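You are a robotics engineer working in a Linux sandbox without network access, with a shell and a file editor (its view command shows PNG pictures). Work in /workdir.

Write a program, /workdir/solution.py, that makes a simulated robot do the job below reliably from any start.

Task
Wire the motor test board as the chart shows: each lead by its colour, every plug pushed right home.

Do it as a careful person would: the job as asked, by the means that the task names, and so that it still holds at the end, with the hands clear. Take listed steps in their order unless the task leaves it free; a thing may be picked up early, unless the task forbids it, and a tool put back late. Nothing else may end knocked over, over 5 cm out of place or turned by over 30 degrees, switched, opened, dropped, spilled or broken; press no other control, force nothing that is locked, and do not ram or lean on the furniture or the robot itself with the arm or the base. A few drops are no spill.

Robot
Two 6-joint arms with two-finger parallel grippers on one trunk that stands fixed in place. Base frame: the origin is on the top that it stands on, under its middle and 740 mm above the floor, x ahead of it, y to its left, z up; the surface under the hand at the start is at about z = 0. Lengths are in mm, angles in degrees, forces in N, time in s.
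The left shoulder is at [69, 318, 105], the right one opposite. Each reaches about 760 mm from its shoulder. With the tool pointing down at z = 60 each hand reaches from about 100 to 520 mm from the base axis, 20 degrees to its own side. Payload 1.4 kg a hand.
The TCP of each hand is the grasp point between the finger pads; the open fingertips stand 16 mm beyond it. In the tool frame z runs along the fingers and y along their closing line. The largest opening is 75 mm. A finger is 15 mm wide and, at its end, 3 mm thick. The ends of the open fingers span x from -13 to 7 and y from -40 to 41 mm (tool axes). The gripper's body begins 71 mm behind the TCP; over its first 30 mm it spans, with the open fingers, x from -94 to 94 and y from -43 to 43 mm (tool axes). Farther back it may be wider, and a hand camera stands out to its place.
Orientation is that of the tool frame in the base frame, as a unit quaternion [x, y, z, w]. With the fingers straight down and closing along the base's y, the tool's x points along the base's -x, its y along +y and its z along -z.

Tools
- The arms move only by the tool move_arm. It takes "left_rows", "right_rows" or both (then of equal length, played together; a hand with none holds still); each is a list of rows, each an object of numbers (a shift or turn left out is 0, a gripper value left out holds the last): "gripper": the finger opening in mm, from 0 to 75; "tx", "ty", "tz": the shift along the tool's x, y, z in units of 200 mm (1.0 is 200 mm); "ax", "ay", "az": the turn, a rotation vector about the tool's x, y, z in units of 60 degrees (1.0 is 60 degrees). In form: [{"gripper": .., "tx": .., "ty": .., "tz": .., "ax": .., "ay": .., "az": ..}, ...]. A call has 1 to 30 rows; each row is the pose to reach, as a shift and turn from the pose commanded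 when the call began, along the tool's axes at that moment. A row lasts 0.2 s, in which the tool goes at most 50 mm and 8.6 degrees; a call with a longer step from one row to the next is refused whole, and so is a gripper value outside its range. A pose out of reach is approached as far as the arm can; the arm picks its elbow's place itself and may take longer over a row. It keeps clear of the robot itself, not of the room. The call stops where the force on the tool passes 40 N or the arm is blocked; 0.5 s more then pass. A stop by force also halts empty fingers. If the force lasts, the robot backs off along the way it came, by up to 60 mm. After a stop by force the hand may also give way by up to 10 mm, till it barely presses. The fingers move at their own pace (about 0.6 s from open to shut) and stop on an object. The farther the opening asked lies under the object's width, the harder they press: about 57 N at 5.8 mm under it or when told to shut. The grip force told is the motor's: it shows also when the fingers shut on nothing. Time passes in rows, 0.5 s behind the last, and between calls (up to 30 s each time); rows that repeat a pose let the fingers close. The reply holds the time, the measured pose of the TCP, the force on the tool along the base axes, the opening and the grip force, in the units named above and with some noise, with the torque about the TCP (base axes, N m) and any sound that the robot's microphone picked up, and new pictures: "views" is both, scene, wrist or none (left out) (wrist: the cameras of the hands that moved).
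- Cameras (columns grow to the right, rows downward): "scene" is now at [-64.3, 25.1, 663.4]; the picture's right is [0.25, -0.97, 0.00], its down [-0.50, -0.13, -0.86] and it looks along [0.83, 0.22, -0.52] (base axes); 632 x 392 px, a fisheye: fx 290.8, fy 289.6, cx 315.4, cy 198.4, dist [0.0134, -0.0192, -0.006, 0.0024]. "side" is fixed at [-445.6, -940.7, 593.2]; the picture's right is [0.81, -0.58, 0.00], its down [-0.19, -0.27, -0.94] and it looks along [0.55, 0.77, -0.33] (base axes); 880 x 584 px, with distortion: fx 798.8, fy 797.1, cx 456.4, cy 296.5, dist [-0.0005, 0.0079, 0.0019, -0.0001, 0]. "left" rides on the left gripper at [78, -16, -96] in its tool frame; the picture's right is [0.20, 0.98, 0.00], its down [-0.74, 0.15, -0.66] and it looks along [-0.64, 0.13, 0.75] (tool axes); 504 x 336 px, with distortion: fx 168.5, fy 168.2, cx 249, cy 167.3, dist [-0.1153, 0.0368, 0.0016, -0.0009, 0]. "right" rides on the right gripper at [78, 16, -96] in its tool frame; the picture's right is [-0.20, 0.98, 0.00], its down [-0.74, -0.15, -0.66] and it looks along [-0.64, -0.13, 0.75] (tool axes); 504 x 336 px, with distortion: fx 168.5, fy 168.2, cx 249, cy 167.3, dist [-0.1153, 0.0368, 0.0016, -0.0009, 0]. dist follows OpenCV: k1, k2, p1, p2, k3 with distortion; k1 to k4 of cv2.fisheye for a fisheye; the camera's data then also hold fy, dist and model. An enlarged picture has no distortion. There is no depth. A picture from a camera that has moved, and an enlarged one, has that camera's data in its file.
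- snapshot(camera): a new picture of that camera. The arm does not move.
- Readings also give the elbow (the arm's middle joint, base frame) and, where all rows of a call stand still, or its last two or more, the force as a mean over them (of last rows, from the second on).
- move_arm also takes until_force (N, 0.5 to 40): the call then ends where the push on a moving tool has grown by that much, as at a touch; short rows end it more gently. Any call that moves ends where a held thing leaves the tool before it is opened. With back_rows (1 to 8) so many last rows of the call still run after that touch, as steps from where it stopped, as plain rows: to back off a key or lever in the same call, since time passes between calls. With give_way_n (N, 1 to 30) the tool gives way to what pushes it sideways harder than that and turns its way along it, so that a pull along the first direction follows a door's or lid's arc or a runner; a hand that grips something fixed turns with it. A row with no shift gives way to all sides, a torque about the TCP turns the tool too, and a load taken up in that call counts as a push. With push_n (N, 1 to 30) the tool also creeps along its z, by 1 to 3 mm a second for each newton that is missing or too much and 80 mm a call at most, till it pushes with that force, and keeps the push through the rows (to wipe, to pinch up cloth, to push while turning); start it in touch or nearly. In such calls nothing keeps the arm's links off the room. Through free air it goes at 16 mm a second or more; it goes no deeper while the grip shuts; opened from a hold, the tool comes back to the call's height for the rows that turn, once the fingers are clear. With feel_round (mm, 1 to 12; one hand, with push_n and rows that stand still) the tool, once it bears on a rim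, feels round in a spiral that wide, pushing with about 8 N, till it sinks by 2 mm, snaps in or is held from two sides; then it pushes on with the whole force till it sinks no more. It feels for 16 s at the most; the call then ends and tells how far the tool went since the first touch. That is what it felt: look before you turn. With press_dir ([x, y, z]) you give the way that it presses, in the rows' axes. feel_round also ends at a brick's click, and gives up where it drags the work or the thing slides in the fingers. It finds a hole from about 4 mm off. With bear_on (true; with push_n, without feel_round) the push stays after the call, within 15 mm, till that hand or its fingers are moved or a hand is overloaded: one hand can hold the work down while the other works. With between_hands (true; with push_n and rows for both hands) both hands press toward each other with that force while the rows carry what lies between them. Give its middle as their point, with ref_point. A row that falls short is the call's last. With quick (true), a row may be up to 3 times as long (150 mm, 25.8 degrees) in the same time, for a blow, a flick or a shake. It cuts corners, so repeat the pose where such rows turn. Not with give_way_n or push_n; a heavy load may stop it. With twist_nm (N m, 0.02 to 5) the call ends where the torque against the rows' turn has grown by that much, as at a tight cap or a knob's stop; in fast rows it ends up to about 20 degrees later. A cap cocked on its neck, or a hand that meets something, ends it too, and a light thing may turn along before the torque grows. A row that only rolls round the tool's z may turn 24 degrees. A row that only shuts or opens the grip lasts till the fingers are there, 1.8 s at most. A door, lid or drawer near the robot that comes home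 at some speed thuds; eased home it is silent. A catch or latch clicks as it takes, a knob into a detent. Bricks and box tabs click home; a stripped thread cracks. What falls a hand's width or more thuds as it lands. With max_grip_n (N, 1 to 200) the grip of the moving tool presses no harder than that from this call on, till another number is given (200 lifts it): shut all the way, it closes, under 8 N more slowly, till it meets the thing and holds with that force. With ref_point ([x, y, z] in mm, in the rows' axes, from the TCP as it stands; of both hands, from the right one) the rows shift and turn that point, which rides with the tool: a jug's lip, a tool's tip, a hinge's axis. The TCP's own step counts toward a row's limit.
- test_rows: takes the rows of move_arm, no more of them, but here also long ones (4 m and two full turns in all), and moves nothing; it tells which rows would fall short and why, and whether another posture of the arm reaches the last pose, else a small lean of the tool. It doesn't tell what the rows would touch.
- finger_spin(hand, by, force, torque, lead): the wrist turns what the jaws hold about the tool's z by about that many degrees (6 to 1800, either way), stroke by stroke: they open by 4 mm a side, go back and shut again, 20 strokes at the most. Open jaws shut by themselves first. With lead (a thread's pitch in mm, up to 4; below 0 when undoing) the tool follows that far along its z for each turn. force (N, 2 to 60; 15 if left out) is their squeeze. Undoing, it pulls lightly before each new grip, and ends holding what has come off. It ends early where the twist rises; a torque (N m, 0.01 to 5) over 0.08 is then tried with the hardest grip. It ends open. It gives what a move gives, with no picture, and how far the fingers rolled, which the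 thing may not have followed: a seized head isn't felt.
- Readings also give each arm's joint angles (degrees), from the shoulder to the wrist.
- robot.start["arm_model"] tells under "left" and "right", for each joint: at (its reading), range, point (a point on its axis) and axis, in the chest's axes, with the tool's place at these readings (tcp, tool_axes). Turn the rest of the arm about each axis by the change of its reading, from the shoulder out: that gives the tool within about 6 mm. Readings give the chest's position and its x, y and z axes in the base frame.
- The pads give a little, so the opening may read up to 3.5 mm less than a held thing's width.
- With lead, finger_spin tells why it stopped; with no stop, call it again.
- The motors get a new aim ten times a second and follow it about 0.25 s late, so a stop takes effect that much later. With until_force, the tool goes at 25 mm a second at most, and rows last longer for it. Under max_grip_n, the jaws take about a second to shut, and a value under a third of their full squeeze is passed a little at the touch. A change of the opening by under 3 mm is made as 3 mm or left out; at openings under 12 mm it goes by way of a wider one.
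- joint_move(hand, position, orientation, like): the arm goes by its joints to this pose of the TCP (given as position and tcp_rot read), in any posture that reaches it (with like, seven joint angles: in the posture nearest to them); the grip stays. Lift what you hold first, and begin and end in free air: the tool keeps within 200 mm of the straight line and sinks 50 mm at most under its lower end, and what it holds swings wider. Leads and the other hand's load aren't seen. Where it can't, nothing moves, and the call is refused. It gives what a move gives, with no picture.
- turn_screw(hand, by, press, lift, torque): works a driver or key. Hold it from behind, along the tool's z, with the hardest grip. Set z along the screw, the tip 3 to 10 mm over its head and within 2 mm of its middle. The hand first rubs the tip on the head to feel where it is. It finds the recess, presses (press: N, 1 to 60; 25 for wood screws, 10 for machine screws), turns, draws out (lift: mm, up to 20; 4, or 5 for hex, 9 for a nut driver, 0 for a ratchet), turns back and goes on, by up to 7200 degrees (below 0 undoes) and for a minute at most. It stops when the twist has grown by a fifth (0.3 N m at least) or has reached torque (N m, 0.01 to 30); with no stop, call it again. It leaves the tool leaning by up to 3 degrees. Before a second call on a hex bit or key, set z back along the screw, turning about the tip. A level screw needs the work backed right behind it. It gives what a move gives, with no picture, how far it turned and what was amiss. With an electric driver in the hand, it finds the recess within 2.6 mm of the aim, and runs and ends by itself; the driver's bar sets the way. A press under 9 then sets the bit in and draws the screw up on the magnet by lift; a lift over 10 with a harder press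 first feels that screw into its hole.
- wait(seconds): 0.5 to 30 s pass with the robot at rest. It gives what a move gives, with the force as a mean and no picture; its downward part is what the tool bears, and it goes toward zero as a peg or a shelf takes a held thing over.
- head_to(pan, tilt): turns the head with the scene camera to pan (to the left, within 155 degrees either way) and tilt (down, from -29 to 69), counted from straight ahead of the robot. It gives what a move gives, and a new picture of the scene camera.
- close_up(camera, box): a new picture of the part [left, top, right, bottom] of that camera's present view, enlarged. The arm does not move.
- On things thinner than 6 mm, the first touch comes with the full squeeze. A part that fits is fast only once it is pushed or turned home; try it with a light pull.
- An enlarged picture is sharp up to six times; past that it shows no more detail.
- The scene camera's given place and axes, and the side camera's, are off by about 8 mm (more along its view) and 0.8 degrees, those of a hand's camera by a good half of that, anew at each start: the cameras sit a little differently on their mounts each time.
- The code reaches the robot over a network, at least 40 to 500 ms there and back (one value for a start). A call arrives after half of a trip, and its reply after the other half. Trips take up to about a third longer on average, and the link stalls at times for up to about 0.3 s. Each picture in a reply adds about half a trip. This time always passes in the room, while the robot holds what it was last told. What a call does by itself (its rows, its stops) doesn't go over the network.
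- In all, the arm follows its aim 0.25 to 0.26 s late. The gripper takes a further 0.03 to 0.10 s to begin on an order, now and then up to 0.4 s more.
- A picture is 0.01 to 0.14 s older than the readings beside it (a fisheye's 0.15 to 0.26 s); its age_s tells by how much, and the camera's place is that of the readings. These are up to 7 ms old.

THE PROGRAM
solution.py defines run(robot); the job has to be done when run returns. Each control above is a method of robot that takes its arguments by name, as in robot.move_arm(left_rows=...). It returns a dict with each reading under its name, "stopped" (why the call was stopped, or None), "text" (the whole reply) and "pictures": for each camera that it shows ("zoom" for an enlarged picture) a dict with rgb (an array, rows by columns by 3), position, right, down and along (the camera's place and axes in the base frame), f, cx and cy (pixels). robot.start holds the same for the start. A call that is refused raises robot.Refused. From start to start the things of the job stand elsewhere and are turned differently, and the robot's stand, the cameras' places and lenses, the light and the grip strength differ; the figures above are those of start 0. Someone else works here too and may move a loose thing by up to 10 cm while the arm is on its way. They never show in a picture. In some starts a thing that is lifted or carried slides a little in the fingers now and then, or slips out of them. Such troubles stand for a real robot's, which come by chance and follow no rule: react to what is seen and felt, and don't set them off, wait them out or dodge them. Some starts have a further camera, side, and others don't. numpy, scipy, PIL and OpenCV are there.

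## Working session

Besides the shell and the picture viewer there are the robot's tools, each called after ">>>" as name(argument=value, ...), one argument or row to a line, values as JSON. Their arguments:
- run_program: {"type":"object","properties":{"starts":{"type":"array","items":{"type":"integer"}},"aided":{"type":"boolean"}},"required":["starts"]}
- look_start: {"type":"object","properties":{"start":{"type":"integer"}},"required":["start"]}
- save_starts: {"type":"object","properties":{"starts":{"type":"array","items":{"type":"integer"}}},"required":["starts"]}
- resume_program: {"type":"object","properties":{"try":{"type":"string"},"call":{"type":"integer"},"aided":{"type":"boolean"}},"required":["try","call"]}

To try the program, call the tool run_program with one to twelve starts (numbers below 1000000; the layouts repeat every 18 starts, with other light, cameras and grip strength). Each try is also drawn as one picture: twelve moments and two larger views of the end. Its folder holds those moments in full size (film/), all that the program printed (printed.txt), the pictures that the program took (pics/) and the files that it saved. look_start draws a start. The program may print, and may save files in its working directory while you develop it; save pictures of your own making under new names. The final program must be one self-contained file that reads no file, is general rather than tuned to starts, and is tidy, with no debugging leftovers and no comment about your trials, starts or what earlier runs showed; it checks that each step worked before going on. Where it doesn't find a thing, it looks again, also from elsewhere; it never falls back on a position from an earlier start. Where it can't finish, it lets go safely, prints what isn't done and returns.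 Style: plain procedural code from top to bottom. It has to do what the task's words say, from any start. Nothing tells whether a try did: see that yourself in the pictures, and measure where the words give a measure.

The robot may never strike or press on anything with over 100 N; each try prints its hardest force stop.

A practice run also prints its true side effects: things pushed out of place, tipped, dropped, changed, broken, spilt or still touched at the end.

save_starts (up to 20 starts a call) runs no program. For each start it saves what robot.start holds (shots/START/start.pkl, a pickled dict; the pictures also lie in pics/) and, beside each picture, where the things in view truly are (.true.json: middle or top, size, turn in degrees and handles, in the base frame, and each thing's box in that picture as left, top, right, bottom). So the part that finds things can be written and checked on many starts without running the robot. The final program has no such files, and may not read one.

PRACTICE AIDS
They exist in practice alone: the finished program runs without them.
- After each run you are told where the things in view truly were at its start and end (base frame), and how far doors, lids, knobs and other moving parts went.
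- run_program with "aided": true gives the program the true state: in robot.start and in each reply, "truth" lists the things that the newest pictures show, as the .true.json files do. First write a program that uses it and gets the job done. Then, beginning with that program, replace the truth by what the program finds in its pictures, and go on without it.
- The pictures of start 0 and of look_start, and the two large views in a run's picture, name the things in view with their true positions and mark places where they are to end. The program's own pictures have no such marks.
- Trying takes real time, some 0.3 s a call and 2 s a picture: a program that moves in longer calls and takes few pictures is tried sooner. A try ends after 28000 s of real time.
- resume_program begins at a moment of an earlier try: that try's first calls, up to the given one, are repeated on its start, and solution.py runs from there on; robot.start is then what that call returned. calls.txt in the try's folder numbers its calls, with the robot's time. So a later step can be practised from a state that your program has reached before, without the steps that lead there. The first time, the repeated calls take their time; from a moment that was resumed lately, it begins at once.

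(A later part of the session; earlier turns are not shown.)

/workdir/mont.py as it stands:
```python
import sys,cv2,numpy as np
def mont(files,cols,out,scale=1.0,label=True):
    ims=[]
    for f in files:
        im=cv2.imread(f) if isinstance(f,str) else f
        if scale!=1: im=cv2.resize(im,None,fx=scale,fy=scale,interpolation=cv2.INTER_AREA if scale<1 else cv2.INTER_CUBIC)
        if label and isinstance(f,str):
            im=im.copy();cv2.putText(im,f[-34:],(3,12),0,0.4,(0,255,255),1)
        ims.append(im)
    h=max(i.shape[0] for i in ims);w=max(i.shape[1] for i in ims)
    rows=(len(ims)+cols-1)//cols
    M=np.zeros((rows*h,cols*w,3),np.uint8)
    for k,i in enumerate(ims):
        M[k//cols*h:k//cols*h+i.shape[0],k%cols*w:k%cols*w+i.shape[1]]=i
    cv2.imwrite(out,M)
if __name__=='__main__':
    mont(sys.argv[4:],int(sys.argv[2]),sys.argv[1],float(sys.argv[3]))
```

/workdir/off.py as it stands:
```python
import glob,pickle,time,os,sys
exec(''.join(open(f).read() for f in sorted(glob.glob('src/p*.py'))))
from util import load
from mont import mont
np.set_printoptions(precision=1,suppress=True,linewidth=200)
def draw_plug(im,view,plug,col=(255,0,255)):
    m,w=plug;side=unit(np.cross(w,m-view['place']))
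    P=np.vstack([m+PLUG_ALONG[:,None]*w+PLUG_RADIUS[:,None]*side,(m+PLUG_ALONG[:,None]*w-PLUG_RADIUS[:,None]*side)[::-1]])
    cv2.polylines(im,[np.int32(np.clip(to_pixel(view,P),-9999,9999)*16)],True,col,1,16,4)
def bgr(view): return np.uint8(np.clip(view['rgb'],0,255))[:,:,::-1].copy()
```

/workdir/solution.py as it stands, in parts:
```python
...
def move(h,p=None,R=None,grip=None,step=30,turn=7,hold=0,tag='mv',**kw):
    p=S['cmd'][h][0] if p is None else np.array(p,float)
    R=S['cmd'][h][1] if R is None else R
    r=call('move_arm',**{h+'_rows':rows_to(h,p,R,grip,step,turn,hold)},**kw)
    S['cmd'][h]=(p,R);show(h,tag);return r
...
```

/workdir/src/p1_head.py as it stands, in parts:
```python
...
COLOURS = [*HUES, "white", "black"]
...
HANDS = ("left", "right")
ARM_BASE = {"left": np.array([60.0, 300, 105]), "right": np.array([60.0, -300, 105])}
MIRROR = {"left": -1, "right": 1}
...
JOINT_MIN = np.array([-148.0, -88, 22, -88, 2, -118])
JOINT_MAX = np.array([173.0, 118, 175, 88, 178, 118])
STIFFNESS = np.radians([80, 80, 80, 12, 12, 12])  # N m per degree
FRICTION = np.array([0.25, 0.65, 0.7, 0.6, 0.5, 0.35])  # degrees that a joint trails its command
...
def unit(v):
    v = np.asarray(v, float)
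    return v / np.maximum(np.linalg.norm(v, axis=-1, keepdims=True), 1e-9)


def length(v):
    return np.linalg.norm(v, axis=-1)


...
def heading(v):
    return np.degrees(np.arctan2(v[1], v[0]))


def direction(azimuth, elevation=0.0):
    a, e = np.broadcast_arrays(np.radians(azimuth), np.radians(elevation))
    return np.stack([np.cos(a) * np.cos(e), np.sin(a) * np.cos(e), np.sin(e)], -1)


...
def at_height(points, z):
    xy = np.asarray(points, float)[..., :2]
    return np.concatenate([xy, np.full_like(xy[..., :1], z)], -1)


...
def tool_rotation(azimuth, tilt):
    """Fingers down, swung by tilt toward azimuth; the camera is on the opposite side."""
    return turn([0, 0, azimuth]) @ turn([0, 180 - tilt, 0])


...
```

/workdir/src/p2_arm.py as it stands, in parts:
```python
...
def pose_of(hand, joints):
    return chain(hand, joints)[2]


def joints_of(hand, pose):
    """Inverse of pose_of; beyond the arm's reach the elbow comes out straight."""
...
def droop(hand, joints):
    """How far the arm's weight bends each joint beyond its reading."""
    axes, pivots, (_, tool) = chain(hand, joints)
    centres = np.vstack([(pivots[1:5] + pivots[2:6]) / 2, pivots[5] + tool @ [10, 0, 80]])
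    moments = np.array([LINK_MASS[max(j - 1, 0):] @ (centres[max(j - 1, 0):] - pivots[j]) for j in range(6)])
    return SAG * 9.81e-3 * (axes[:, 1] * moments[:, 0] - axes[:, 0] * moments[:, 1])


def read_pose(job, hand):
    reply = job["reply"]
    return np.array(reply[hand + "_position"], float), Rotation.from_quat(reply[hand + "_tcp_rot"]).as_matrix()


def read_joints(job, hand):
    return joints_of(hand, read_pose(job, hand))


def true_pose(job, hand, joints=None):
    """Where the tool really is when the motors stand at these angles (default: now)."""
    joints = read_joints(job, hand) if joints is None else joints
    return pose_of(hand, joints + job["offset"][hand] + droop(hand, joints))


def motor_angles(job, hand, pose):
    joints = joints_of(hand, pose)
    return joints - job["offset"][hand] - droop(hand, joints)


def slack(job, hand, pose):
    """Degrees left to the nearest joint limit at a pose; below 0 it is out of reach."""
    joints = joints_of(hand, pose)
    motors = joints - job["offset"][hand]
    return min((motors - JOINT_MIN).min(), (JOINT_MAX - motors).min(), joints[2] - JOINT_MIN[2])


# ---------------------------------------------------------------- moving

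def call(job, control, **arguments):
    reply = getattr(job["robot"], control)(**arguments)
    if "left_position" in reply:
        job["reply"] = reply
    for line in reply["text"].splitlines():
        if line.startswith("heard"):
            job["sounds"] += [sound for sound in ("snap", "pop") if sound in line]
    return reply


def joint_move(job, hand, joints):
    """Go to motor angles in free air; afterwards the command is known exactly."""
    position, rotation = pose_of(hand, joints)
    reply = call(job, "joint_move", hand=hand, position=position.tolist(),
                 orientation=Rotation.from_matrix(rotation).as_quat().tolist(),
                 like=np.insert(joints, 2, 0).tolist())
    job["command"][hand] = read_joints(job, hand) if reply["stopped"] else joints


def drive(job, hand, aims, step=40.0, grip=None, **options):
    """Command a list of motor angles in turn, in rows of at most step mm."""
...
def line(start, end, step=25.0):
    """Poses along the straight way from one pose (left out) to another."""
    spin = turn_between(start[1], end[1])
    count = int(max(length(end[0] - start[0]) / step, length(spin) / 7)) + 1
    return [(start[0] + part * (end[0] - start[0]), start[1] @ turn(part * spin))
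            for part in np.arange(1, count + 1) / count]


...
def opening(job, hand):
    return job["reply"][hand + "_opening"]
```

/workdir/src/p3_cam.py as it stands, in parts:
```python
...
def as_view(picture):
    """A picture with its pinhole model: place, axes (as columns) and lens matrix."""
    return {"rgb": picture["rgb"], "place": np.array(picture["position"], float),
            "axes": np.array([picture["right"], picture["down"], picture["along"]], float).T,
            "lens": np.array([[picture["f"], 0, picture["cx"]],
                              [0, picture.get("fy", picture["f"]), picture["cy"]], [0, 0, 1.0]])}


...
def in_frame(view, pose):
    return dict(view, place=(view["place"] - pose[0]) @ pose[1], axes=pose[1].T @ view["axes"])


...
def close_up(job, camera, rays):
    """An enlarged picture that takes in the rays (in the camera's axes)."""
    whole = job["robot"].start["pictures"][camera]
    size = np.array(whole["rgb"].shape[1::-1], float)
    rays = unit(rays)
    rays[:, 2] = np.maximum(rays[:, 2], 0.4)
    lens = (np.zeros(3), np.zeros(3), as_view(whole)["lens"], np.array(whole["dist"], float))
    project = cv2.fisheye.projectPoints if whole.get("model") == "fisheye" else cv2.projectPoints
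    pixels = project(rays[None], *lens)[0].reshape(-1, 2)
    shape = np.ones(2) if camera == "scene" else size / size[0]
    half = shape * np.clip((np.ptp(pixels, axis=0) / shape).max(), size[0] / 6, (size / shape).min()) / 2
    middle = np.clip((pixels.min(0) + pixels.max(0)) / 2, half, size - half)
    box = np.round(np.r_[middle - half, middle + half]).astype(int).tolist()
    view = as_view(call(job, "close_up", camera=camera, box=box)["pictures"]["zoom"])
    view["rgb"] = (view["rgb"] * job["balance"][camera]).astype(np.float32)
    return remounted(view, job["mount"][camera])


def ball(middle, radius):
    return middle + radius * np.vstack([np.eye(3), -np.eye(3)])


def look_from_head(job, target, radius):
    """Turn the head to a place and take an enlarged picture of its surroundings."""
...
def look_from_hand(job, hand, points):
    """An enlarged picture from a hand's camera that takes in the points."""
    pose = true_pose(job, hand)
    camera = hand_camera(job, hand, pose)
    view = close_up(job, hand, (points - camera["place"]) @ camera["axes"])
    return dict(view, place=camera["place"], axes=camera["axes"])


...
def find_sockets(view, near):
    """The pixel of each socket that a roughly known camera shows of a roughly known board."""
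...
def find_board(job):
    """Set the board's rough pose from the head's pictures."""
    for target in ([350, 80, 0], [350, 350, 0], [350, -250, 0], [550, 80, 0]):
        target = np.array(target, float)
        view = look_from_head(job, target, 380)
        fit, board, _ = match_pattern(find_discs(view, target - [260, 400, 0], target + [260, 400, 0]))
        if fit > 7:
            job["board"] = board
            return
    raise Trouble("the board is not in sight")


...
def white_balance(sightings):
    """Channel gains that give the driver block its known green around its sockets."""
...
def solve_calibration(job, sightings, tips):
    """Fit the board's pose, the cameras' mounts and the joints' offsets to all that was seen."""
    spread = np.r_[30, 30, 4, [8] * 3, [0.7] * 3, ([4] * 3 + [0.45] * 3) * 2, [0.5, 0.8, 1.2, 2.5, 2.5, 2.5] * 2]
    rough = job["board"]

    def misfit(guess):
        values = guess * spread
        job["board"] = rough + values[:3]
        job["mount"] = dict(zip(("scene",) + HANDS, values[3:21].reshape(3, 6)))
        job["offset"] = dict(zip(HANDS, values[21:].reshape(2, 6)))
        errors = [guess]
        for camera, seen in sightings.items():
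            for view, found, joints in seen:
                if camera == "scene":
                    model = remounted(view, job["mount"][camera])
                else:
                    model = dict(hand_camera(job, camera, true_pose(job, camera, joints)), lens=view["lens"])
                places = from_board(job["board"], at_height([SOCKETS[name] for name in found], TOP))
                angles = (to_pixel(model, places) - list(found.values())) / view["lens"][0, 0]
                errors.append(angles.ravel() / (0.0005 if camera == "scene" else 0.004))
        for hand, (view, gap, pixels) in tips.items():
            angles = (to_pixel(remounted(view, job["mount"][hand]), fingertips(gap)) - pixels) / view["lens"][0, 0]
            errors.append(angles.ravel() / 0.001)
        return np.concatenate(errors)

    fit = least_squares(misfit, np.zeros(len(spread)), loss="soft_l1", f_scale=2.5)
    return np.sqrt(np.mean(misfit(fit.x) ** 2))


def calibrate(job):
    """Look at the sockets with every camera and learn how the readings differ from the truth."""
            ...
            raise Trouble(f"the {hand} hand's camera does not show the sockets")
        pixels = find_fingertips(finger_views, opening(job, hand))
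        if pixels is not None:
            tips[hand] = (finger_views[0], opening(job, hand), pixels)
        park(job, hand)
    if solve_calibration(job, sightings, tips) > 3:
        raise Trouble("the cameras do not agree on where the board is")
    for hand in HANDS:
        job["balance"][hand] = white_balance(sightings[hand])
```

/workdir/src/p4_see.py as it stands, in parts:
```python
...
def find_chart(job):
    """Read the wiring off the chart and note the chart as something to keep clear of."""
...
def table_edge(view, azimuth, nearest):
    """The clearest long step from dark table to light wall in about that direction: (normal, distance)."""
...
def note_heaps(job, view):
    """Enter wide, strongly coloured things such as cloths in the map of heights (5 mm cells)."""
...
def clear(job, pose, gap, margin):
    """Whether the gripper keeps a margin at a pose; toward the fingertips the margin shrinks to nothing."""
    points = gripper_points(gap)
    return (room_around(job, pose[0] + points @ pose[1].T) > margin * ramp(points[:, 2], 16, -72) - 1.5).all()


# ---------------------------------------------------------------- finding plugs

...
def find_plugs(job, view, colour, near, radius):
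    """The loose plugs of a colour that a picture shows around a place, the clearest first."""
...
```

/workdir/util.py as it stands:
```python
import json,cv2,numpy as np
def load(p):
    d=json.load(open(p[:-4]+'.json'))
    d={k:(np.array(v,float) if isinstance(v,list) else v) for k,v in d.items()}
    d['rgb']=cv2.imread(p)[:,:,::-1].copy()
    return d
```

View /workdir/v/a.png

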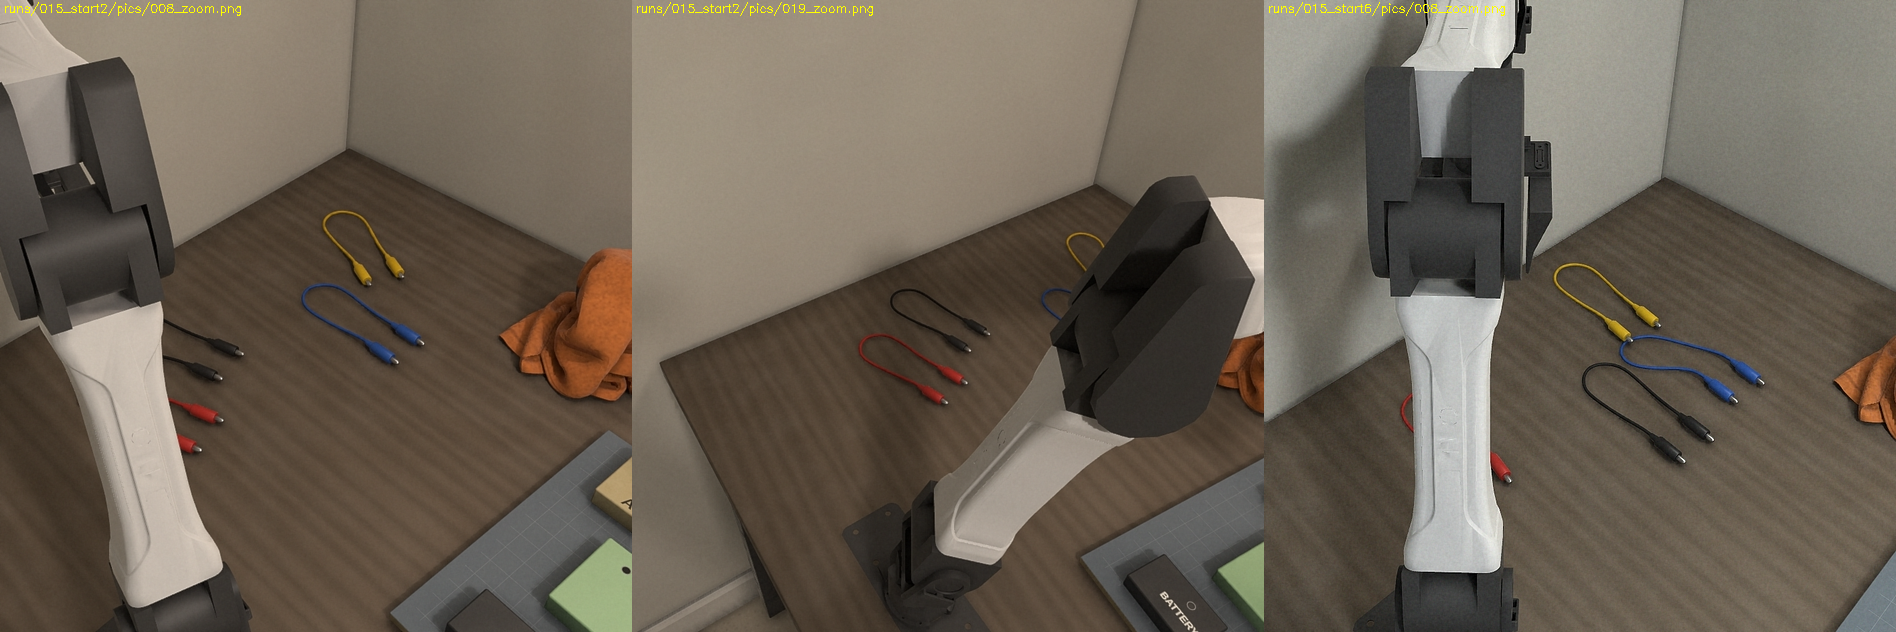

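```bash
cd /workdir && python3 - <<'E'
s=open('src/p4_see.py').read()
a=s.index('# ---------------------------------------------------------------- finding plugs')
new='''def survey(job):
    """Find what the arms have to keep clear of: the chart, the walls and any heaps on the table."""
    find_chart(job)
    x, y, _ = job["board"]
    job["heaps"] = np.zeros_like(job["heaps"])
    note_heaps(job, look_from_head(job, np.array([x + 80, y - 420, 0]), 380))
    view = look_from_head(job, np.array([x + 130, y + 400, 0]), 380)
    note_heaps(job, view)
    job["walls"] = [table_edge(view, 90, y + 400), table_edge(view, 0, x + 300)]


# ---------------------------------------------------------------- travelling

def raised(hand, pose, height, reach):
    """Joint angles above a pose, no farther out than reach; the tool leans outward if it has to."""
    outward = at_height(pose[0] - ARM_BASE[hand], 0)
    for radius in np.arange(min(length(outward), reach), 0, -10):
        place = at_height(ARM_BASE[hand] + radius * unit(outward), max(height, pose[0][2]))
        joints = joints_of(hand, (place, pose[1]))
        if joints[2] > JOINT_MIN[2] + 5:
            break
    return np.clip(joints, JOINT_MIN + 5, JOINT_MAX - 5)


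def travel(job, hand, pose, height=140, **options):
    """Go to a pose through free air: up, round whatever is in the way, and down."""
    start, routes = true_pose(job, hand), []
    for first, last in ((700, 700), (700, 380), (380, 700), (380, 380), (300, 300), (230, 230)):
        stops = [raised(hand, start, height, 700), raised(hand, start, height, first),
                 raised(hand, pose, height, last), raised(hand, pose, height, 700)]
        route = [pose_of(hand, joints) for a, b in zip(stops, stops[1:])
                 for joints in np.linspace(a, b, int(np.ceil(np.abs((b - a) / JOINT_STEP).max())) + 1)[1:]]
        route = line(start, pose_of(hand, stops[0]), 40) + route + line(pose_of(hand, stops[-1]), pose, 40)
        routes.append((sum(not clear(job, each, opening(job, hand), 25) for each in route), route))
        if routes[-1][0] == 0:
            break
    move(job, hand, min(routes, key=lambda route: route[0])[1], step=49, **options)


def park(job, hand, outward=50, radius=215):
    azimuth = -MIRROR[hand] * outward
    pose = (at_height(ARM_BASE[hand] + radius * direction(azimuth), 160), tool_rotation(azimuth, 10))
    if length(true_pose(job, hand)[0] - pose[0]) > 40:
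        travel(job, hand, pose)


'''
open('src/p4_see.py','w').write(s[:a]+new+s[a:])
s=open('src/p1_head.py').read()
s=s.replace('STIFFNESS = np','JOINT_STEP = np.array([5.0, 5, 6, 7, 7, 7])\nSTIFFNESS = np')
open('src/p1_head.py','w').write(s)
s=open('src/p3_cam.py').read()
s=s.replace('''            job["board"] = board
            return
''','''            job["board"] = board
            job["balance"]["scene"] *= white_balance([(view, find_sockets(view, board), None)])
            return
''').replace('job["balance"][hand] = white','job["balance"][hand] *= white')
open('src/p3_cam.py','w').write(s)
E
cat > src/p9_run.py <<'E'
def new_job(robot):
    job = {"robot": robot, "reply": robot.start, "sounds": [], "seated": {}, "last seen": {},
           "chart": [], "walls": [], "heaps": np.zeros((200, 400)),
           "eye": np.array(robot.start["pictures"]["scene"]["position"], float),
           "offset": {hand: np.zeros(6) for hand in HANDS},
           "mount": {camera: np.zeros(6) for camera in ("scene",) + HANDS},
           "balance": {camera: np.ones(3) for camera in ("scene",) + HANDS}}
    job["command"] = {hand: read_joints(job, hand) for hand in HANDS}
    job["whole"] = robot.start["pictures"]
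    job["camera"] = {hand: in_frame(as_view(job["whole"][hand]), read_pose(job, hand)) for hand in HANDS}
    return job


def prepare(job):
    find_board(job)
    for hand in HANDS:
        park(job, hand)
        joint_move(job, hand, job["command"][hand])
    survey(job)
    calibrate(job)
    survey(job)
E
sed -i 's/whole = job\["robot"\].start\["pictures"\]\[camera\]/whole = job["whole"][camera]/' src/p3_cam.py
cat > dbg.py <<'E'


# ======== development only
import pickle,time,traceback,glob,os
np.set_printoptions(precision=1,suppress=True,linewidth=200)
D={'n':0,'rec':[],'t0':time.time(),'log':[],'truth':[]}
_call=call
def call(job,control,**kw):
    t=time.time();D['n']+=1
    r=_call(job,control,**kw)
    if r.get('truth') and r.get('pictures'): D['truth']=r['truth']
    odd=[l for l in r['text'].split('\n') if l and not l.startswith(('left','right','chest','head','clock','Picture','picture','truth'))]
    D['log'].append((D['n'],control,round(time.time()-t,1),r.get('clock'),odd))
    if odd and control not in('close_up','head_to','snapshot'): print('   >>',D['n'],control,[o[:150] for o in odd])
    return r
def state(job): return pickle.loads(pickle.dumps({k:v for k,v in job.items() if k not in('robot','whole','heaps','reply','camera')}|{'reply':{k:v for k,v in job['reply'].items() if k!='pictures'}}))
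def rec(kind,job,view=None,**kw):
    if view is not None: view=dict(view,rgb=np.uint8(np.clip(view['rgb']+.5,0,255)))
    D['rec'].append(dict(kind=kind,n=D['n'],view=view,truth=D['truth'],job=state(job),**kw))
def true_plugs(colour,near=None):
    T=[t for t in D['truth'] if t['name']==colour+' plug']
    if near is not None: T.sort(key=lambda t:length(np.array(t['centre'])-near))
    return T
def say(job,*a): print(f"[{D['n']} t{job['reply']['clock']:.0f} r{time.time()-D['t0']:.0f}]",*a)
def save(job,name):
    pickle.dump(({k:v for k,v in job.items() if k!='robot'},D['n']),open(name+'.pkl','wb'))
def restore(robot):
    for f in sorted(glob.glob('/workdir/runs/*/job*.pkl'))[::-1]:
        job,n=pickle.load(open(f,'rb'))
        if all(np.allclose(job['reply'][h+k],robot.start[h+k],atol=a) for h in HANDS for k,a in(('_position',.35),('_joint angles',.11))) and abs(job['reply']['clock']-robot.start['clock'])<1.5:
            job['robot']=robot;D['n']=n;print('restored',f);return job
def run(robot):
    job=new_job(robot) if robot.start['clock']<0.5 else restore(robot)
    try: main(job)
    except Exception: print(traceback.format_exc()[-900:])
    finally:
        pickle.dump((D['rec'],{k:job[k] for k in('heaps','camera')}),open('rec.pkl','wb'));pickle.dump(D['log'],open('log.pkl','wb'))
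E
cat > build.sh <<'E'
#!/bin/sh
cd /workdir
if [ -n "$1" ]; then cat src/p*.py dbg.py "$@" > solution.py; else cat src/p*.py > solution.py; fi
python3 -m py_compile solution.py && (python3 -m pyflakes solution.py 2>/dev/null | grep -v redefin | head; true)
E
chmod +x build.sh
cat > m1.py <<'E'
_solve=solve_calibration
def solve_calibration(job,s,t):
    t0=time.time();r=_solve(job,s,t)
    say(job,'cal',round(r,2),job['board'],{k:[len(x[1]) for x in v] for k,v in s.items()},list(t),job['offset'],job['mount'],round(time.time()-t0,1));return r
def main(job):
    prepare(job);call(job,'wait',seconds=.5);save(job,'job0')
    say(job,job['wiring'],np.array(job['chart']),job['walls'],job['balance'])
    x,y,_=job['board'];seen={}
    def look(p,r):
        p=np.array(p,float);v=look_from_head(job,p,r);rec('head',job,v,near=p,radius=r)
        for c in COLOURS:
            for t in true_plugs(c): seen[c]=np.array(t['centre'])
    for p in([450,y+440,0],[480,y-420,0],[x,y,0]): look(p,330)
    for c in seen: look(seen[c],150)
    park(job,'left',-35,380)
    look([200,y+470,0],330)
    for c in('black','red'): look(seen[c],150)
    park(job,'left')
    for c,p in seen.items():
        h='left' if p[1]>y else 'right';way=at_height(p-ARM_BASE[h],0);tilt=np.interp(length(way),[450,640],[0,42])
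        R=tool_rotation(heading(way)-MIRROR[h]*(60 if tilt<5 else 0),tilt);pose=(p-55*R[:,2],R)
        if slack(job,h,pose)<1 or not clear(job,pose,40,20): print(c,'skip',slack(job,h,pose));continue
        travel(job,h,pose,grip=40)
        v=look_from_hand(job,h,ball(p,60));rec('hand',job,v,near=p,colour=c,hand=h)
        P=find_plugs(job,v,c,p,50)
        say(job,c,p,'off',true_pose(job,h)[0]-pose[0],[(q[0]-true_plugs(c,q[0])[0]['centre'],round(heading(q[1])),round(float(s),2)) for q,s in P])
E
./build.sh m1.py
```

```text
(no output)
```

>>> run_program(
  starts=[0,2,4,6],
  aided=true,
)

```text
start 0: the program ran to its end; ended at 128 s after 96 calls; force stops 0; side effects: none; picture: runs/020_start0/film.png
truly, at the start (base frame, mm): red lead middle [134.0, 759.0, 3.0]; red plug middle [107.0, 679.0, 6.0], turned -5.0 degrees; red plug middle [149.0, 676.0, 6.0], turned 176.0 degrees; black lead middle [316.0, 774.0, 3.0]; black plug middle [285.0, 695.0, 6.0], turned -7.0 degrees; black plug middle [327.0, 690.0, 6.0], turned 174.0 degrees; blue lead middle [493.0, 672.0, 3.0]; blue plug middle [467.0, 592.0, 6.0], turned -4.0 degrees; blue plug middle [509.0, 589.0, 6.0], turned 177.0 degrees; yellow lead middle [424.0, 684.0, 3.0]; yellow plug middle [394.0, 605.0, 6.0], turned -8.0 degrees; yellow plug middle [435.0, 600.0, 6.0], turned 174.0 degrees; green lead middle [449.0, -236.0, 3.0]; green plug middle [414.0, -159.0, 6.0], turned -170.0 degrees; green plug middle [455.0, -152.0, 6.0], turned 10.0 degrees; white lead middle [531.0, -347.0, 3.0]
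truly, at the end (base frame, mm): red lead middle [134.0, 759.0, 3.0]; red plug middle [107.0, 679.0, 6.0], turned -5.0 degrees; red plug middle [149.0, 676.0, 6.0], turned 176.0 degrees; black lead middle [316.0, 774.0, 3.0]; black plug middle [285.0, 695.0, 6.0], turned -7.0 degrees; black plug middle [327.0, 690.0, 6.0], turned 174.0 degrees; blue lead middle [493.0, 672.0, 3.0]; blue plug middle [467.0, 592.0, 6.0], turned -4.0 degrees; blue plug middle [509.0, 589.0, 6.0], turned 177.0 degrees; yellow lead middle [424.0, 684.0, 3.0]; yellow plug middle [394.0, 605.0, 6.0], turned -8.0 degrees; yellow plug middle [435.0, 600.0, 6.0], turned 174.0 degrees; green lead middle [449.0, -236.0, 3.0]; green plug middle [414.0, -159.0, 6.0], turned -170.0 degrees; green plug middle [455.0, -152.0, 6.0], turned 10.0 degrees; white lead middle [531.0, -347.0, 3.0]
[57 t76 r64] cal 0.48 [322.1 204.    0.8] {'scene': [12], 'left': [11, 11, 12, 10, 11, 12], 'right': [11, 10, 10, 12, 12]} ['left', 'right'] {'left': array([-1.6, -0.7,  0.2, -0.4, -1.6,  3.4]), 'right': array([-0.5, -0.1,  0. , -0.7, -1.6, -1.8])} {'scene': array([ 5.2,  6.9,  8.8, -0. , -1.3, -0.1]), 'left': array([ 3.1,  0.7, -1.9, -0.3,  0.1, -0.2]), 'right': array([-0.3, -0.9, -1. , -0.9, -0.5,  0.2])} 1.0
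[64 t84 r72] {'blue': ['A', '1'], 'yellow': ['B', '2'], 'green': ['C', '3'], 'white': ['D', '4'], 'black': ['POWER', 'FUSE OUT'], 'red': ['BATTERY', 'FUSE IN']} [[ 212.5  412.5 -363.1   63.6  340. ]] [(array([-0.,  1.,  0.]), np.float64(880.0082381967732)), (array([1. , 0.1, 0. ]), np.float64(782.1068410580413))] {'scene': array([1., 1., 1.]), 'left': array([1., 1., 1.]), 'right': array([0.9, 1. , 1.1])}
[90 t117 r107] red [149. 676.   6.] off [ 1.1 -1.1 -2.3] [(array([-8.6, -1.4, -0.1]), -93, 0.99)]
[92 t123 r110] yellow [435. 600.   6.] off [-0.7 -0.6  0.2] [(array([-8.4,  1.7,  0.6]), -97, 0.97), (array([-8.7,  3.2,  0. ]), -96, 0.94)]
green skip 11.735728264075064
[94 t125 r112] blue [509. 589.   6.] off [1.6 0.2 3. ] [(array([-10.9,   2. ,   0.5]), -95, 0.91), (array([-8.7,  1.2,  0.4]), -94, 0.82)]
[96 t128 r114] black [327. 690.   6.] off [-1.8  0.7  3.6] [(array([-10.2,   5. ,  -0.1]), -101, 0.56), (array([-10.4,   2.5,  -0. ]), -97, 0.56), (array([43.9, 19.2,  0.3]), -147, 0.54), (array([-5.5, 47.7, -0.1]), -87, 0.45)]

start 2: the program ran to its end; ended at 137 s after 102 calls; force stops 0; side effects: none; picture: runs/020_start2/film.png
truly, at the start (base frame, mm): red lead middle [209.0, 579.0, 3.0]; red plug middle [214.0, 494.0, 6.0], turned 17.0 degrees; red plug middle [254.0, 507.0, 6.0], turned -162.0 degrees; black lead middle [293.0, 634.0, 3.0]; black plug middle [293.0, 549.0, 6.0], turned 14.0 degrees; black plug middle [333.0, 560.0, 6.0], turned -165.0 degrees; blue lead middle [470.0, 516.0, 3.0]; blue plug middle [445.0, 435.0, 6.0], turned -3.0 degrees; blue plug middle [487.0, 433.0, 6.0], turned 178.0 degrees; yellow lead middle [586.0, 600.0, 3.0]; yellow plug middle [531.0, 535.0, 6.0], turned -27.0 degrees; yellow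 plug middle [569.0, 517.0, 6.0], turned 154.0 degrees; green lead middle [472.0, -463.0, 3.0]; green plug middle [425.0, -393.0, 6.0], turned -160.0 degrees; green plug middle [465.0, -379.0, 6.0], turned 19.0 degrees; white lead middle [625.0, -414.0, 3.0]
truly, at the end (base frame, mm): red lead middle [209.0, 579.0, 3.0]; red plug middle [214.0, 494.0, 6.0], turned 17.0 degrees; red plug middle [254.0, 507.0, 6.0], turned -162.0 degrees; black lead middle [293.0, 634.0, 3.0]; black plug middle [293.0, 549.0, 6.0], turned 14.0 degrees; black plug middle [333.0, 560.0, 6.0], turned -165.0 degrees; blue lead middle [470.0, 516.0, 3.0]; blue plug middle [445.0, 435.0, 6.0], turned -3.0 degrees; blue plug middle [487.0, 433.0, 6.0], turned 178.0 degrees; yellow lead middle [586.0, 600.0, 3.0]; yellow plug middle [531.0, 535.0, 6.0], turned -27.0 degrees; yellow plug middle [569.0, 517.0, 6.0], turned 154.0 degrees; green lead middle [472.0, -463.0, 3.0]; green plug middle [425.0, -393.0, 6.0], turned -160.0 degrees; green plug middle [465.0, -379.0, 6.0], turned 19.0 degrees; white lead middle [625.0, -414.0, 3.0]
[61 t84 r69] cal 0.77 [302.8  53.2  -5.7] {'scene': [12], 'left': [11, 12, 11, 9, 11, 9], 'right': [10, 8, 11, 9, 9, 9]} ['left', 'right'] {'left': array([-0.7, -0.2,  0.4,  3.1,  0.1, -1.5]), 'right': array([ 0.5, -0.3, -0.1,  2.1, -0.2, -2.5])} {'scene': array([-8. , 12.4, -8.2,  0.5, -0.1,  0.4]), 'left': array([-1.3, -2.1, -1.9, -0. ,  0.5,  0.3]), 'right': array([-2.2, -0.5, 11.4, -0.2,  0.1, -0. ])} 0.9
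[68 t92 r78] {'blue': ['A', '1'], 'yellow': ['B', '2'], 'green': ['C', '3'], 'white': ['D', '4'], 'black': ['POWER', 'FUSE OUT'], 'red': ['BATTERY', 'FUSE IN']} [[ 231.2  431.2 -313.4  107.8  340. ]] [(array([-0.1,  1. ,  0. ]), np.float64(681.1913047472078)), (array([1., 0., 0.]), np.float64(730.8299229074404))] {'scene': array([0.9, 1. , 1.1]), 'left': array([0.9, 1. , 1.1]), 'right': array([1., 1., 1.])}
[94 t121 r110] red [254. 507.   6.] off [-1.4  1.  -0.3] [(array([-21.4,   5.6,  -0.1]), -73, 1.0)]
[96 t127 r113] yellow [569. 517.   6.] off [-1.4  0.3  1. ] [(array([ 13.6, -14.5,   1.1]), -119, 0.95)]
[98 t131 r116] green [ 465. -379.    6.] off [-1.6 -0.2 -2.3] [(array([-8.3,  2.3,  0.9]), 109, 0.8), (array([-6.8,  2.1,  0.5]), 108, 0.77)]
[100 t134 r118] blue [487. 433.   6.] off [ -6.2  -3.1 -12.2] [(array([12.8, -7.3, -0.1]), -91, 0.66)]
[102 t137 r120] black [333. 560.   6.] off [-1.5  0.5  0.1] [(array([-17.8,  10.1,   0.5]), -71, 0.51), (array([13.4, 43.3, -0.1]), -97, 0.47)]

start 4: the program ran to its end; ended at 87 s after 61 calls; force stops 0; side effects: none; picture: runs/020_start4/film.png
truly, at the start (base frame, mm): red lead middle [209.0, 629.0, 3.0]; red plug middle [157.0, 562.0, 6.0], turned -24.0 degrees; red plug middle [195.0, 545.0, 6.0], turned 157.0 degrees; black lead middle [292.0, 651.0, 3.0]; black plug middle [277.0, 568.0, 6.0], turned 3.0 degrees; black plug middle [320.0, 571.0, 6.0], turned -173.0 degrees; blue lead middle [287.0, 553.0, 3.0]; blue plug middle [317.0, 474.0, 6.0], turned 34.0 degrees; blue plug middle [351.0, 498.0, 6.0], turned -144.0 degrees; yellow lead middle [547.0, 502.0, 3.0]; yellow plug middle [532.0, 419.0, 6.0], turned 4.0 degrees; yellow plug middle [574.0, 422.0, 6.0], turned -175.0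 degrees; green lead middle [376.0, -387.0, 3.0]; green plug middle [377.0, -304.0, 7.0], turned -57.0 degrees; green plug middle [420.0, -313.0, 6.0], turned 165.0 degrees; white lead middle [590.0, -499.0, 3.0]
truly, at the end (base frame, mm): red lead middle [209.0, 629.0, 3.0]; red plug middle [157.0, 562.0, 6.0], turned -24.0 degrees; red plug middle [195.0, 545.0, 6.0], turned 157.0 degrees; black lead middle [292.0, 651.0, 3.0]; black plug middle [277.0, 568.0, 6.0], turned 3.0 degrees; black plug middle [320.0, 571.0, 6.0], turned -173.0 degrees; blue lead middle [287.0, 553.0, 3.0]; blue plug middle [317.0, 474.0, 6.0], turned 34.0 degrees; blue plug middle [351.0, 498.0, 6.0], turned -144.0 degrees; yellow lead middle [547.0, 502.0, 3.0]; yellow plug middle [532.0, 419.0, 6.0], turned 4.0 degrees; yellow plug middle [574.0, 422.0, 6.0], turned -175.0 degrees; green lead middle [376.0, -387.0, 3.0]; green plug middle [377.0, -304.0, 7.0], turned -57.0 degrees; green plug middle [420.0, -313.0, 6.0], turned 165.0 degrees; white lead middle [590.0, -499.0, 3.0]
[61 t87 r69] cal 5.11 [317.6  97.    6.5] {'scene': [12], 'left': [9, 12, 11, 10, 10, 9], 'right': [11, 10, 12, 10, 11, 10]} ['left', 'right'] {'left': array([-3.4, -0.2, -0.1,  2.2, -1.3, -3.3]), 'right': array([ 1. , -1.4,  1.4, -2.4, -1.4, -2.4])} {'scene': array([-0.5, -4.1, -3.7,  0.6, -1. , -1.4]), 'left': array([ 0.6, -3. ,  4.1,  0.1,  0.3, -0.3]), 'right': array([-0.7,  2.3, 10.1,  2.2, -1.9,  3.2])} 1.7
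Traceback (most recent call last):
  File "solution.py", line 917, in run
    try: main(job)
         ~~~~^^^^^
  File "solution.py", line 926, in main
    prepare(job);call(job,'wait',seconds=.5);save(job,'job0')
    ~~~~~~~^^^^^
  File "solution.py", line 882, in prepare
    calibrate(job)
    ~~~~~~~~~^^^^^
  File "solution.py", line 590, in calibrate
    raise Trouble("the cameras do not agree on where the board is")
<run_path>.Trouble: the cameras do not agree on where the board is

start 6: the program ran to its end; ended at 161 s after 103 calls; force stops 0; side effects: none; picture: runs/020_start6/film.png
truly, at the start (base frame, mm): red lead middle [220.0, 514.0, 3.0]; red plug middle [183.0, 438.0, 6.0], turned -13.0 degrees; red plug middle [224.0, 430.0, 6.0], turned 168.0 degrees; black lead middle [384.0, 409.0, 3.0]; black plug middle [357.0, 329.0, 6.0], turned -5.0 degrees; black plug middle [399.0, 325.0, 6.0], turned 176.0 degrees; blue lead middle [464.0, 413.0, 3.0]; blue plug middle [458.0, 338.0, 6.0], turned -7.0 degrees; blue plug middle [500.0, 333.0, 6.0], turned 173.0 degrees; yellow lead middle [485.0, 550.0, 3.0]; yellow plug middle [451.0, 473.0, 6.0], turned 97.0 degrees; yellow plug middle [493.0, 466.0, 6.0], turned 172.0 degrees; green lead middle [435.0, -514.0, 3.0]; green plug middle [408.0, -434.0, 6.0], turned -175.0 degrees; green plug middle [450.0, -430.0, 6.0], turned 4.0 degrees; white lead middle [602.0, -539.0, 3.0]
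truly, at the end (base frame, mm): red lead middle [220.0, 514.0, 3.0]; red plug middle [183.0, 438.0, 6.0], turned -13.0 degrees; red plug middle [224.0, 430.0, 6.0], turned 168.0 degrees; black lead middle [384.0, 409.0, 3.0]; black plug middle [357.0, 329.0, 6.0], turned -5.0 degrees; black plug middle [399.0, 325.0, 6.0], turned 176.0 degrees; blue lead middle [464.0, 413.0, 3.0]; blue plug middle [458.0, 338.0, 6.0], turned -7.0 degrees; blue plug middle [500.0, 333.0, 6.0], turned 173.0 degrees; yellow lead middle [485.0, 550.0, 3.0]; yellow plug middle [451.0, 473.0, 6.0], turned 97.0 degrees; yellow plug middle [493.0, 466.0, 6.0], turned 172.0 degrees; green lead middle [435.0, -514.0, 3.0]; green plug middle [408.0, -434.0, 6.0], turned -175.0 degrees; green plug middle [450.0, -430.0, 6.0], turned 4.0 degrees; white lead middle [602.0, -539.0, 3.0]
[62 t99 r75] cal 0.58 [318.5 -65.6   0.8] {'scene': [12], 'left': [12, 11, 11, 11, 11, 12], 'right': [11, 9, 9, 11, 12, 11]} ['left', 'right'] {'left': array([-0.1, -0.4,  0.3,  0.5,  0.3,  0.7]), 'right': array([-0. , -0.6,  0.1,  0.8,  0.4, -2. ])} {'scene': array([ -2.4,   4.2, -25.3,   0.3,   0.1,  -0.1]), 'left': array([-5.9, -2.2, -1.9,  0.1,  0.2,  0.1]), 'right': array([ 5.7, -0.4,  1. ,  0.5,  0. , -0.1])} 1.1
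[69 t108 r85] {'blue': ['A', '1'], 'yellow': ['B', '2'], 'green': ['C', '3'], 'white': ['D', '4'], 'black': ['POWER', 'FUSE OUT'], 'red': ['BATTERY', 'FUSE IN']} [[ 203.9  403.9 -332.1   92.6  340. ]] [(array([-0.,  1.,  0.]), np.float64(626.4160617797629)), (array([1., 0., 0.]), np.float64(750.4938114251))] {'scene': array([1., 1., 1.]), 'left': array([1., 1., 1.]), 'right': array([1., 1., 1.])}
[95 t144 r120] red [224. 430.   6.] off [-2.1  0.7 -0.7] [(array([-6. ,  2.5, -0.1]), -103, 1.0), (array([-5.6,  4.2,  0.2]), -104, 0.83)]
[97 t149 r123] yellow [493. 466.   6.] off [-2.5 -0.6  0.3] [(array([-5.4, -2.3,  1.7]), -98, 0.93), (array([-3.2, -0.8,  0.6]), -98, 0.89)]
[99 t154 r125] green [ 450. -430.    6.] off [-1.5 -0.8 -5.3] [(array([-3.7, -3. ,  1.2]), 94, 0.9), (array([-3.2, -2.6,  0.1]), 94, 0.87)]
[101 t157 r128] blue [500. 333.   6.] off [-0.7  0.7  0.7] [(array([-5.7, -2. ,  1.3]), -97, 0.93), (array([-3.5, -0.9,  0.3]), -97, 0.9)]
[103 t161 r130] black [399. 325.   6.] off [ 0.5 -2.2  0.1] [(array([-4.3,  0.1, -0. ]), -95, 0.6), (array([42.1, 25.2,  2.9]), -113, 0.53), (array([-6.6,  1.2,  0.5]), -99, 0.52)]
```

```bash
cd /workdir && cat >> off.py <<'E'
def recs(run):
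    for d in sorted(glob.glob(f'runs/{run}*')):
        if not os.path.exists(d+'/rec.pkl'): continue
        R,x=pickle.load(open(d+'/rec.pkl','rb'))
        for r in R:
            r['job'].update(x);r['dir']=d[5:]
            if r['view']: r['view']['rgb']=np.float32(r['view']['rgb'])
            yield r
def tplugs(r,c): return [np.array(t['centre']) for t in r['truth'] if t['name']==c+' plug']
E
cat > t.py <<'E'
exec(open('off.py').read())
for r in recs('020'):
    if r['kind']=='head' and r['radius']==150:
        for c in COLOURS:
            T=tplugs(r,c)
            if T and min(length(t-r['near']) for t in T)<5:
                P=find_plugs(r['job'],r['view'],c,r['near'],100)
                print(r['dir'],c,r['near'],[(min((p[0]-t for t in T),key=length),round(float(q),2)) for p,q in P[:2]])
E
OMP_NUM_THREADS=1 python3 t.py; cat > t2.py <<'E'
exec(open('off.py').read())
for s in (0,2,4,6):
    st=pickle.load(open(f'shots/{s}/start.pkl','rb'))
    print(st['chest position'],[(st['arm_model'][h]['joints'][0] if 'joints' in st['arm_model'][h] else st['arm_model'][h]) for h in HANDS])
    job={'reply':st}
    for h in HANDS: print(read_joints(job,h)-np.delete(st[h+'_joint angles'],2))
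E
python3 t2.py | cut -c1-400
```

```text
020_start0 red [149. 676.   6.] [(array([ 0.5,  0.7, -0.1]), 0.91), (array([0.2, 1.2, 0.3]), 0.87)]
020_start0 yellow [435. 600.   6.] [(array([-2.1, -2.8,  2.6]), 0.7)]
020_start0 green [ 455. -152.    6.] [(array([ 1.5, -2.6, -0.1]), 0.84), (array([ 1.5, -1.8, -0.1]), 0.82)]
020_start0 blue [509. 589.   6.] [(array([0.3, 0.4, 0.5]), 0.93), (array([0.4, 2. , 0.2]), 0.93)]
020_start0 black [327. 690.   6.] [(array([ 31.2, -68.9,  -0.1]), 0.62), (array([  3.5, -29.5,  -0.1]), 0.56)]
020_start0 black [327. 690.   6.] [(array([-5. ,  3.4,  1.7]), 0.51), (array([-5.8,  2.3,  4. ]), 0.48)]
020_start0 red [149. 676.   6.] [(array([ 0.6,  0.7, -0.1]), 0.94), (array([ 0.5,  1. , -0.1]), 0.91)]
020_start2 red [254. 507.   6.] []
020_start2 yellow [569. 517.   6.] [(array([-18.1,  -8.2,  -0. ]), 0.79), (array([-19.4,  -8.7,   0.6]), 0.79)]
020_start2 green [ 465. -379.    6.] [(array([-12.5,  14.7,   1.1]), 0.75), (array([-11.1,  14.1,   0.4]), 0.69)]
020_start2 blue [487. 433.   6.] [(array([-17.6,  -6.7,   0.2]), 0.95), (array([-17.3,  -7.1,   0.6]), 0.95)]
020_start2 black [333. 560.   6.] [(array([-15.9,   6.1,  -0.1]), 0.53), (array([-6. , 74.6,  1. ]), 0.53)]
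020_start2 black [333. 560.   6.] [(array([-14.2, -12.3,  -0.1]), 0.57), (array([-19.6, -12. ,   0. ]), 0.52)]
020_start2 red [254. 507.   6.] [(array([-13.2, -11.7,   0.1]), 0.97), (array([-13.7, -12.5,   0.3]), 0.96)]
020_start6 red [224. 430.   6.] []
020_start6 yellow [493. 466.   6.] [(array([-3.4, -5.4, -0. ]), 0.84), (array([-2.2, -4.5, -0.1]), 0.82)]
020_start6 green [ 450. -430.    6.] [(array([-7.1,  2.1,  0.4]), 0.81), (array([-6.7,  2.8,  0.3]), 0.77)]
020_start6 blue [500. 333.   6.] [(array([-3.7, -4.1,  0.2]), 0.96), (array([-2.7, -3.9, -0. ]), 0.96)]
020_start6 black [399. 325.   6.] [(array([-8.1, -3.8, -0. ]), 0.61), (array([-7.4, -3.9, -0. ]), 0.49)]
020_start6 black [399. 325.   6.] [(array([ 0.3, 49.1, -0. ]), 0.59), (array([-12.7,  63.1,   0.3]), 0.53)]
020_start6 red [224. 430.   6.] [(array([ 0.3, -5. , -0.1]), 0.97), (array([ 0. , -5.9, -0.1]), 0.96)]
[0.1, -0.1, 104.9] [{'at': [-62.08, 21.78, 0.0, 81.39, 75.82, 89.74, -61.91], 'range': [[-148.0, 173.0], [-88.0, 118.0], [0.0, 0.0], [2.0, 175.0], [-88.0, 88.0], [2.0, 178.0], [-118.0, 118.0]], 'point': [[60.0, 300.0, -40.9], [69.4, 317.7, 0.0], [69.4, 317.7, 0.0], [115.3, 404.2, 245.2], [233.4, 627.1, 247.8], [252.5, 663.1, 174.5], [234.4, 628.7, 138.5]], 'axis': [[0.0, 0.0, -1.0], [-0.8836, 0.46
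[ 0.  -0.  -0.   0.   0.1  0.1]
[ 0.  -0.   0.1 -0.  -0.   0. ]
[0.1, 0.1, 104.8] [{'at': [-49.99, 3.84, 0.0, 103.63, 73.01, 90.58, -49.97], 'range': [[-148.0, 173.0], [-88.0, 118.0], [0.0, 0.0], [2.0, 175.0], [-88.0, 88.0], [2.0, 178.0], [-118.0, 118.0]], 'point': [[60.0, 300.0, -40.9], [72.9, 315.3, 0.0], [72.9, 315.3, 0.0], [84.2, 328.8, 263.4], [246.1, 521.6, 247.1], [271.0, 551.4, 172.8], [245.2, 521.2, 137.8]], 'axis': [[0.0, 0.0, -1.0], [-0.7659, 0.6429
[0.  0.1 0.  0.  0.  0. ]
[ 0.  -0.1  0.1 -0.1  0.   0.1]
[0.2, -0.1, 105.1] [{'at': [-52.04, 3.42, 0.0, 103.42, 73.55, 90.28, -52.08], 'range': [[-148.0, 173.0], [-88.0, 118.0], [0.0, 0.0], [2.0, 175.0], [-88.0, 88.0], [2.0, 178.0], [-118.0, 118.0]], 'point': [[60.0, 300.0, -40.9], [72.3, 315.8, 0.0], [72.3, 315.8, 0.0], [82.0, 328.2, 263.6], [236.9, 526.8, 250.0], [260.9, 557.5, 175.7], [236.3, 526.3, 140.7]], 'axis': [[0.0, 0.0, -1.0], [-0.7885, 0.615
[-0.1 -0.1  0.1 -0.1 -0.   0. ]
[-0. -0.  0.  0.  0. -0.]
[-0.0, 0.0, 105.1] [{'at': [0.56, 25.05, 0.0, 76.03, 79.2, 89.46, 0.59], 'range': [[-148.0, 173.0], [-88.0, 118.0], [0.0, 0.0], [2.0, 175.0], [-88.0, 88.0], [2.0, 178.0], [-118.0, 118.0]], 'point': [[60.0, 300.0, -40.9], [80.0, 299.8, 0.0], [80.0, 299.8, 0.0], [191.8, 298.7, 239.2], [443.7, 296.2, 251.0], [482.9, 295.9, 176.8], [443.2, 295.9, 141.7]], 'axis': [[0.0, 0.0, -1.0], [0.0097, 1.0, 0.0],
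[-0.   0.  -0.1  0.1  0.  -0. ]
[ 0.  -0.  -0.1  0.1  0.   0. ]
```

```bash
cd /workdir && cat > ed.py <<'E'
import glob
def sub(old,new,count=1):
    hits=[f for f in sorted(glob.glob('/workdir/src/p*.py')) if old in open(f).read()]
    assert len(hits)==1,(len(hits),old[:70])
    s=open(hits[0]).read();assert count==0 or s.count(old)==count,(s.count(old),old[:70])
    open(hits[0],'w').write(s.replace(old,new))
def put(code,after=None):
    """replace (or add after another) top-level functions"""
    import re
    for part in re.split(r'\n\n\n(?=def )',code.strip('\n')):
        name=re.match(r'def (\w+)',part).group(1)
        def find(n):
            for f in sorted(glob.glob('/workdir/src/p*.py')):
                s=open(f).read();m=re.search(r'^def '+n+r'\(.*?(?=\n\n\n\S|\n*\Z)',s,re.S|re.M)
                if m: return f,s,m
        hit=find(name)
        if hit: f,s,m=hit;s=s[:m.start()]+part+s[m.end():]
        else: f,s,m=find(after);s=s[:m.end()]+'\n\n\n'+part+s[m.end():]
        open(f,'w').write(s);after=name
def drop(name):
    import re
    for f in sorted(glob.glob('/workdir/src/p*.py')):
        s=open(f).read();open(f,'w').write(re.sub(r'^def '+name+r'\(.*?(\n\n\n(?=\S)|\n*\Z)','',s,flags=re.S|re.M))
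E
python3 - <<'E'
from ed import *
put('''
def true_pose(job, hand, joints=None):
    """Where the tool really is when the motors stand at these angles (default: now)."""
    joints = read_joints(job, hand) if joints is None else joints
    position, rotation = pose_of(hand, joints + job["offset"][hand] + droop(hand, joints))
    return position + job["shift"][hand], rotation


def motor_angles(job, hand, pose):
    joints = joints_of(hand, (pose[0] - job["shift"][hand], pose[1]))
    return joints - job["offset"][hand] - droop(hand, joints)


def slack(job, hand, pose):
    """Degrees left to the nearest joint limit at a pose; below 0 it is out of reach."""
    joints = joints_of(hand, (pose[0] - job["shift"][hand], pose[1]))
    motors = joints - job["offset"][hand]
    return min((motors - JOINT_MIN).min(), (JOINT_MAX - motors).min(), joints[2] - JOINT_MIN[2])


def raised(job, hand, pose, height, reach):
    """Motor angles above a pose, no farther out than reach; the tool leans outward if it has to."""
    outward = at_height(pose[0] - ARM_BASE[hand], 0)
    for radius in np.arange(min(length(outward), reach), 0, -10):
        place = at_height(ARM_BASE[hand] + radius * unit(outward), max(height, pose[0][2]))
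        joints = motor_angles(job, hand, (place, pose[1]))
        if joints[2] > JOINT_MIN[2] + 5:
            break
    return np.clip(joints, JOINT_MIN + 2, JOINT_MAX - 2)


def travel(job, hand, pose, height=140, **options):
    """Go to a pose through free air: up, round whatever is in the way, and down."""
    start, routes = true_pose(job, hand), []
    for first, last in ((700, 700), (700, 380), (380, 700), (380, 380), (300, 300), (230, 230)):
        stops = [raised(job, hand, end, height, reach)
                 for end, reach in ((start, 700), (start, first), (pose, last), (pose, 700))]
        route = line(start, true_pose(job, hand, stops[0]), 40)
        for here, there in zip(stops, stops[1:]):
            count = int(np.ceil(np.abs((there - here) / JOINT_STEP).max()))
            route += [true_pose(job, hand, joints) for joints in np.linspace(here, there, count + 1)[1:]]
        route += line(route[-1], pose, 40)
        routes.append((sum(not clear(job, each, opening(job, hand), 25) for each in route), route))
        if routes[-1][0] == 0:
            break
    move(job, hand, min(routes, key=lambda route: route[0])[1], step=49, **options)
''')
sub('''[0.5, 0.8, 1.2, 2.5, 2.5, 2.5] * 2]''','''
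                   [0.5, 0.8, 1.2, 2.5, 2.5, 2.5] * 2, [10, 10, 5] * 2]''')
sub("* 2, \n","* 2,\n")
sub('''values[21:].reshape(2, 6)))
''','''values[21:33].reshape(2, 6)))
        job["shift"] = dict(zip(HANDS, values[33:].reshape(2, 3)))
''')
sub('''"offset": {hand: np.zeros(6) for hand in HANDS},''','''"offset": {hand: np.zeros(6) for hand in HANDS}, "shift": {hand: np.zeros(3) for hand in HANDS},''')
s=open('m1.py').read()
s=s.replace("t0=time.time();r=","pickle.dump((state(job)|{'camera':job['camera']},s,t),open('sight.pkl','wb'));t0=time.time();r=").replace("job['mount'],","job['shift'],").replace(";return r",";return 1").replace("    say(job,job['wiring'],np.array(job['chart']),job['walls'],job['balance'])\n","")
open('m1.py','w').write(s)
E
./build.sh m1.py
```

```text
(no output)
```

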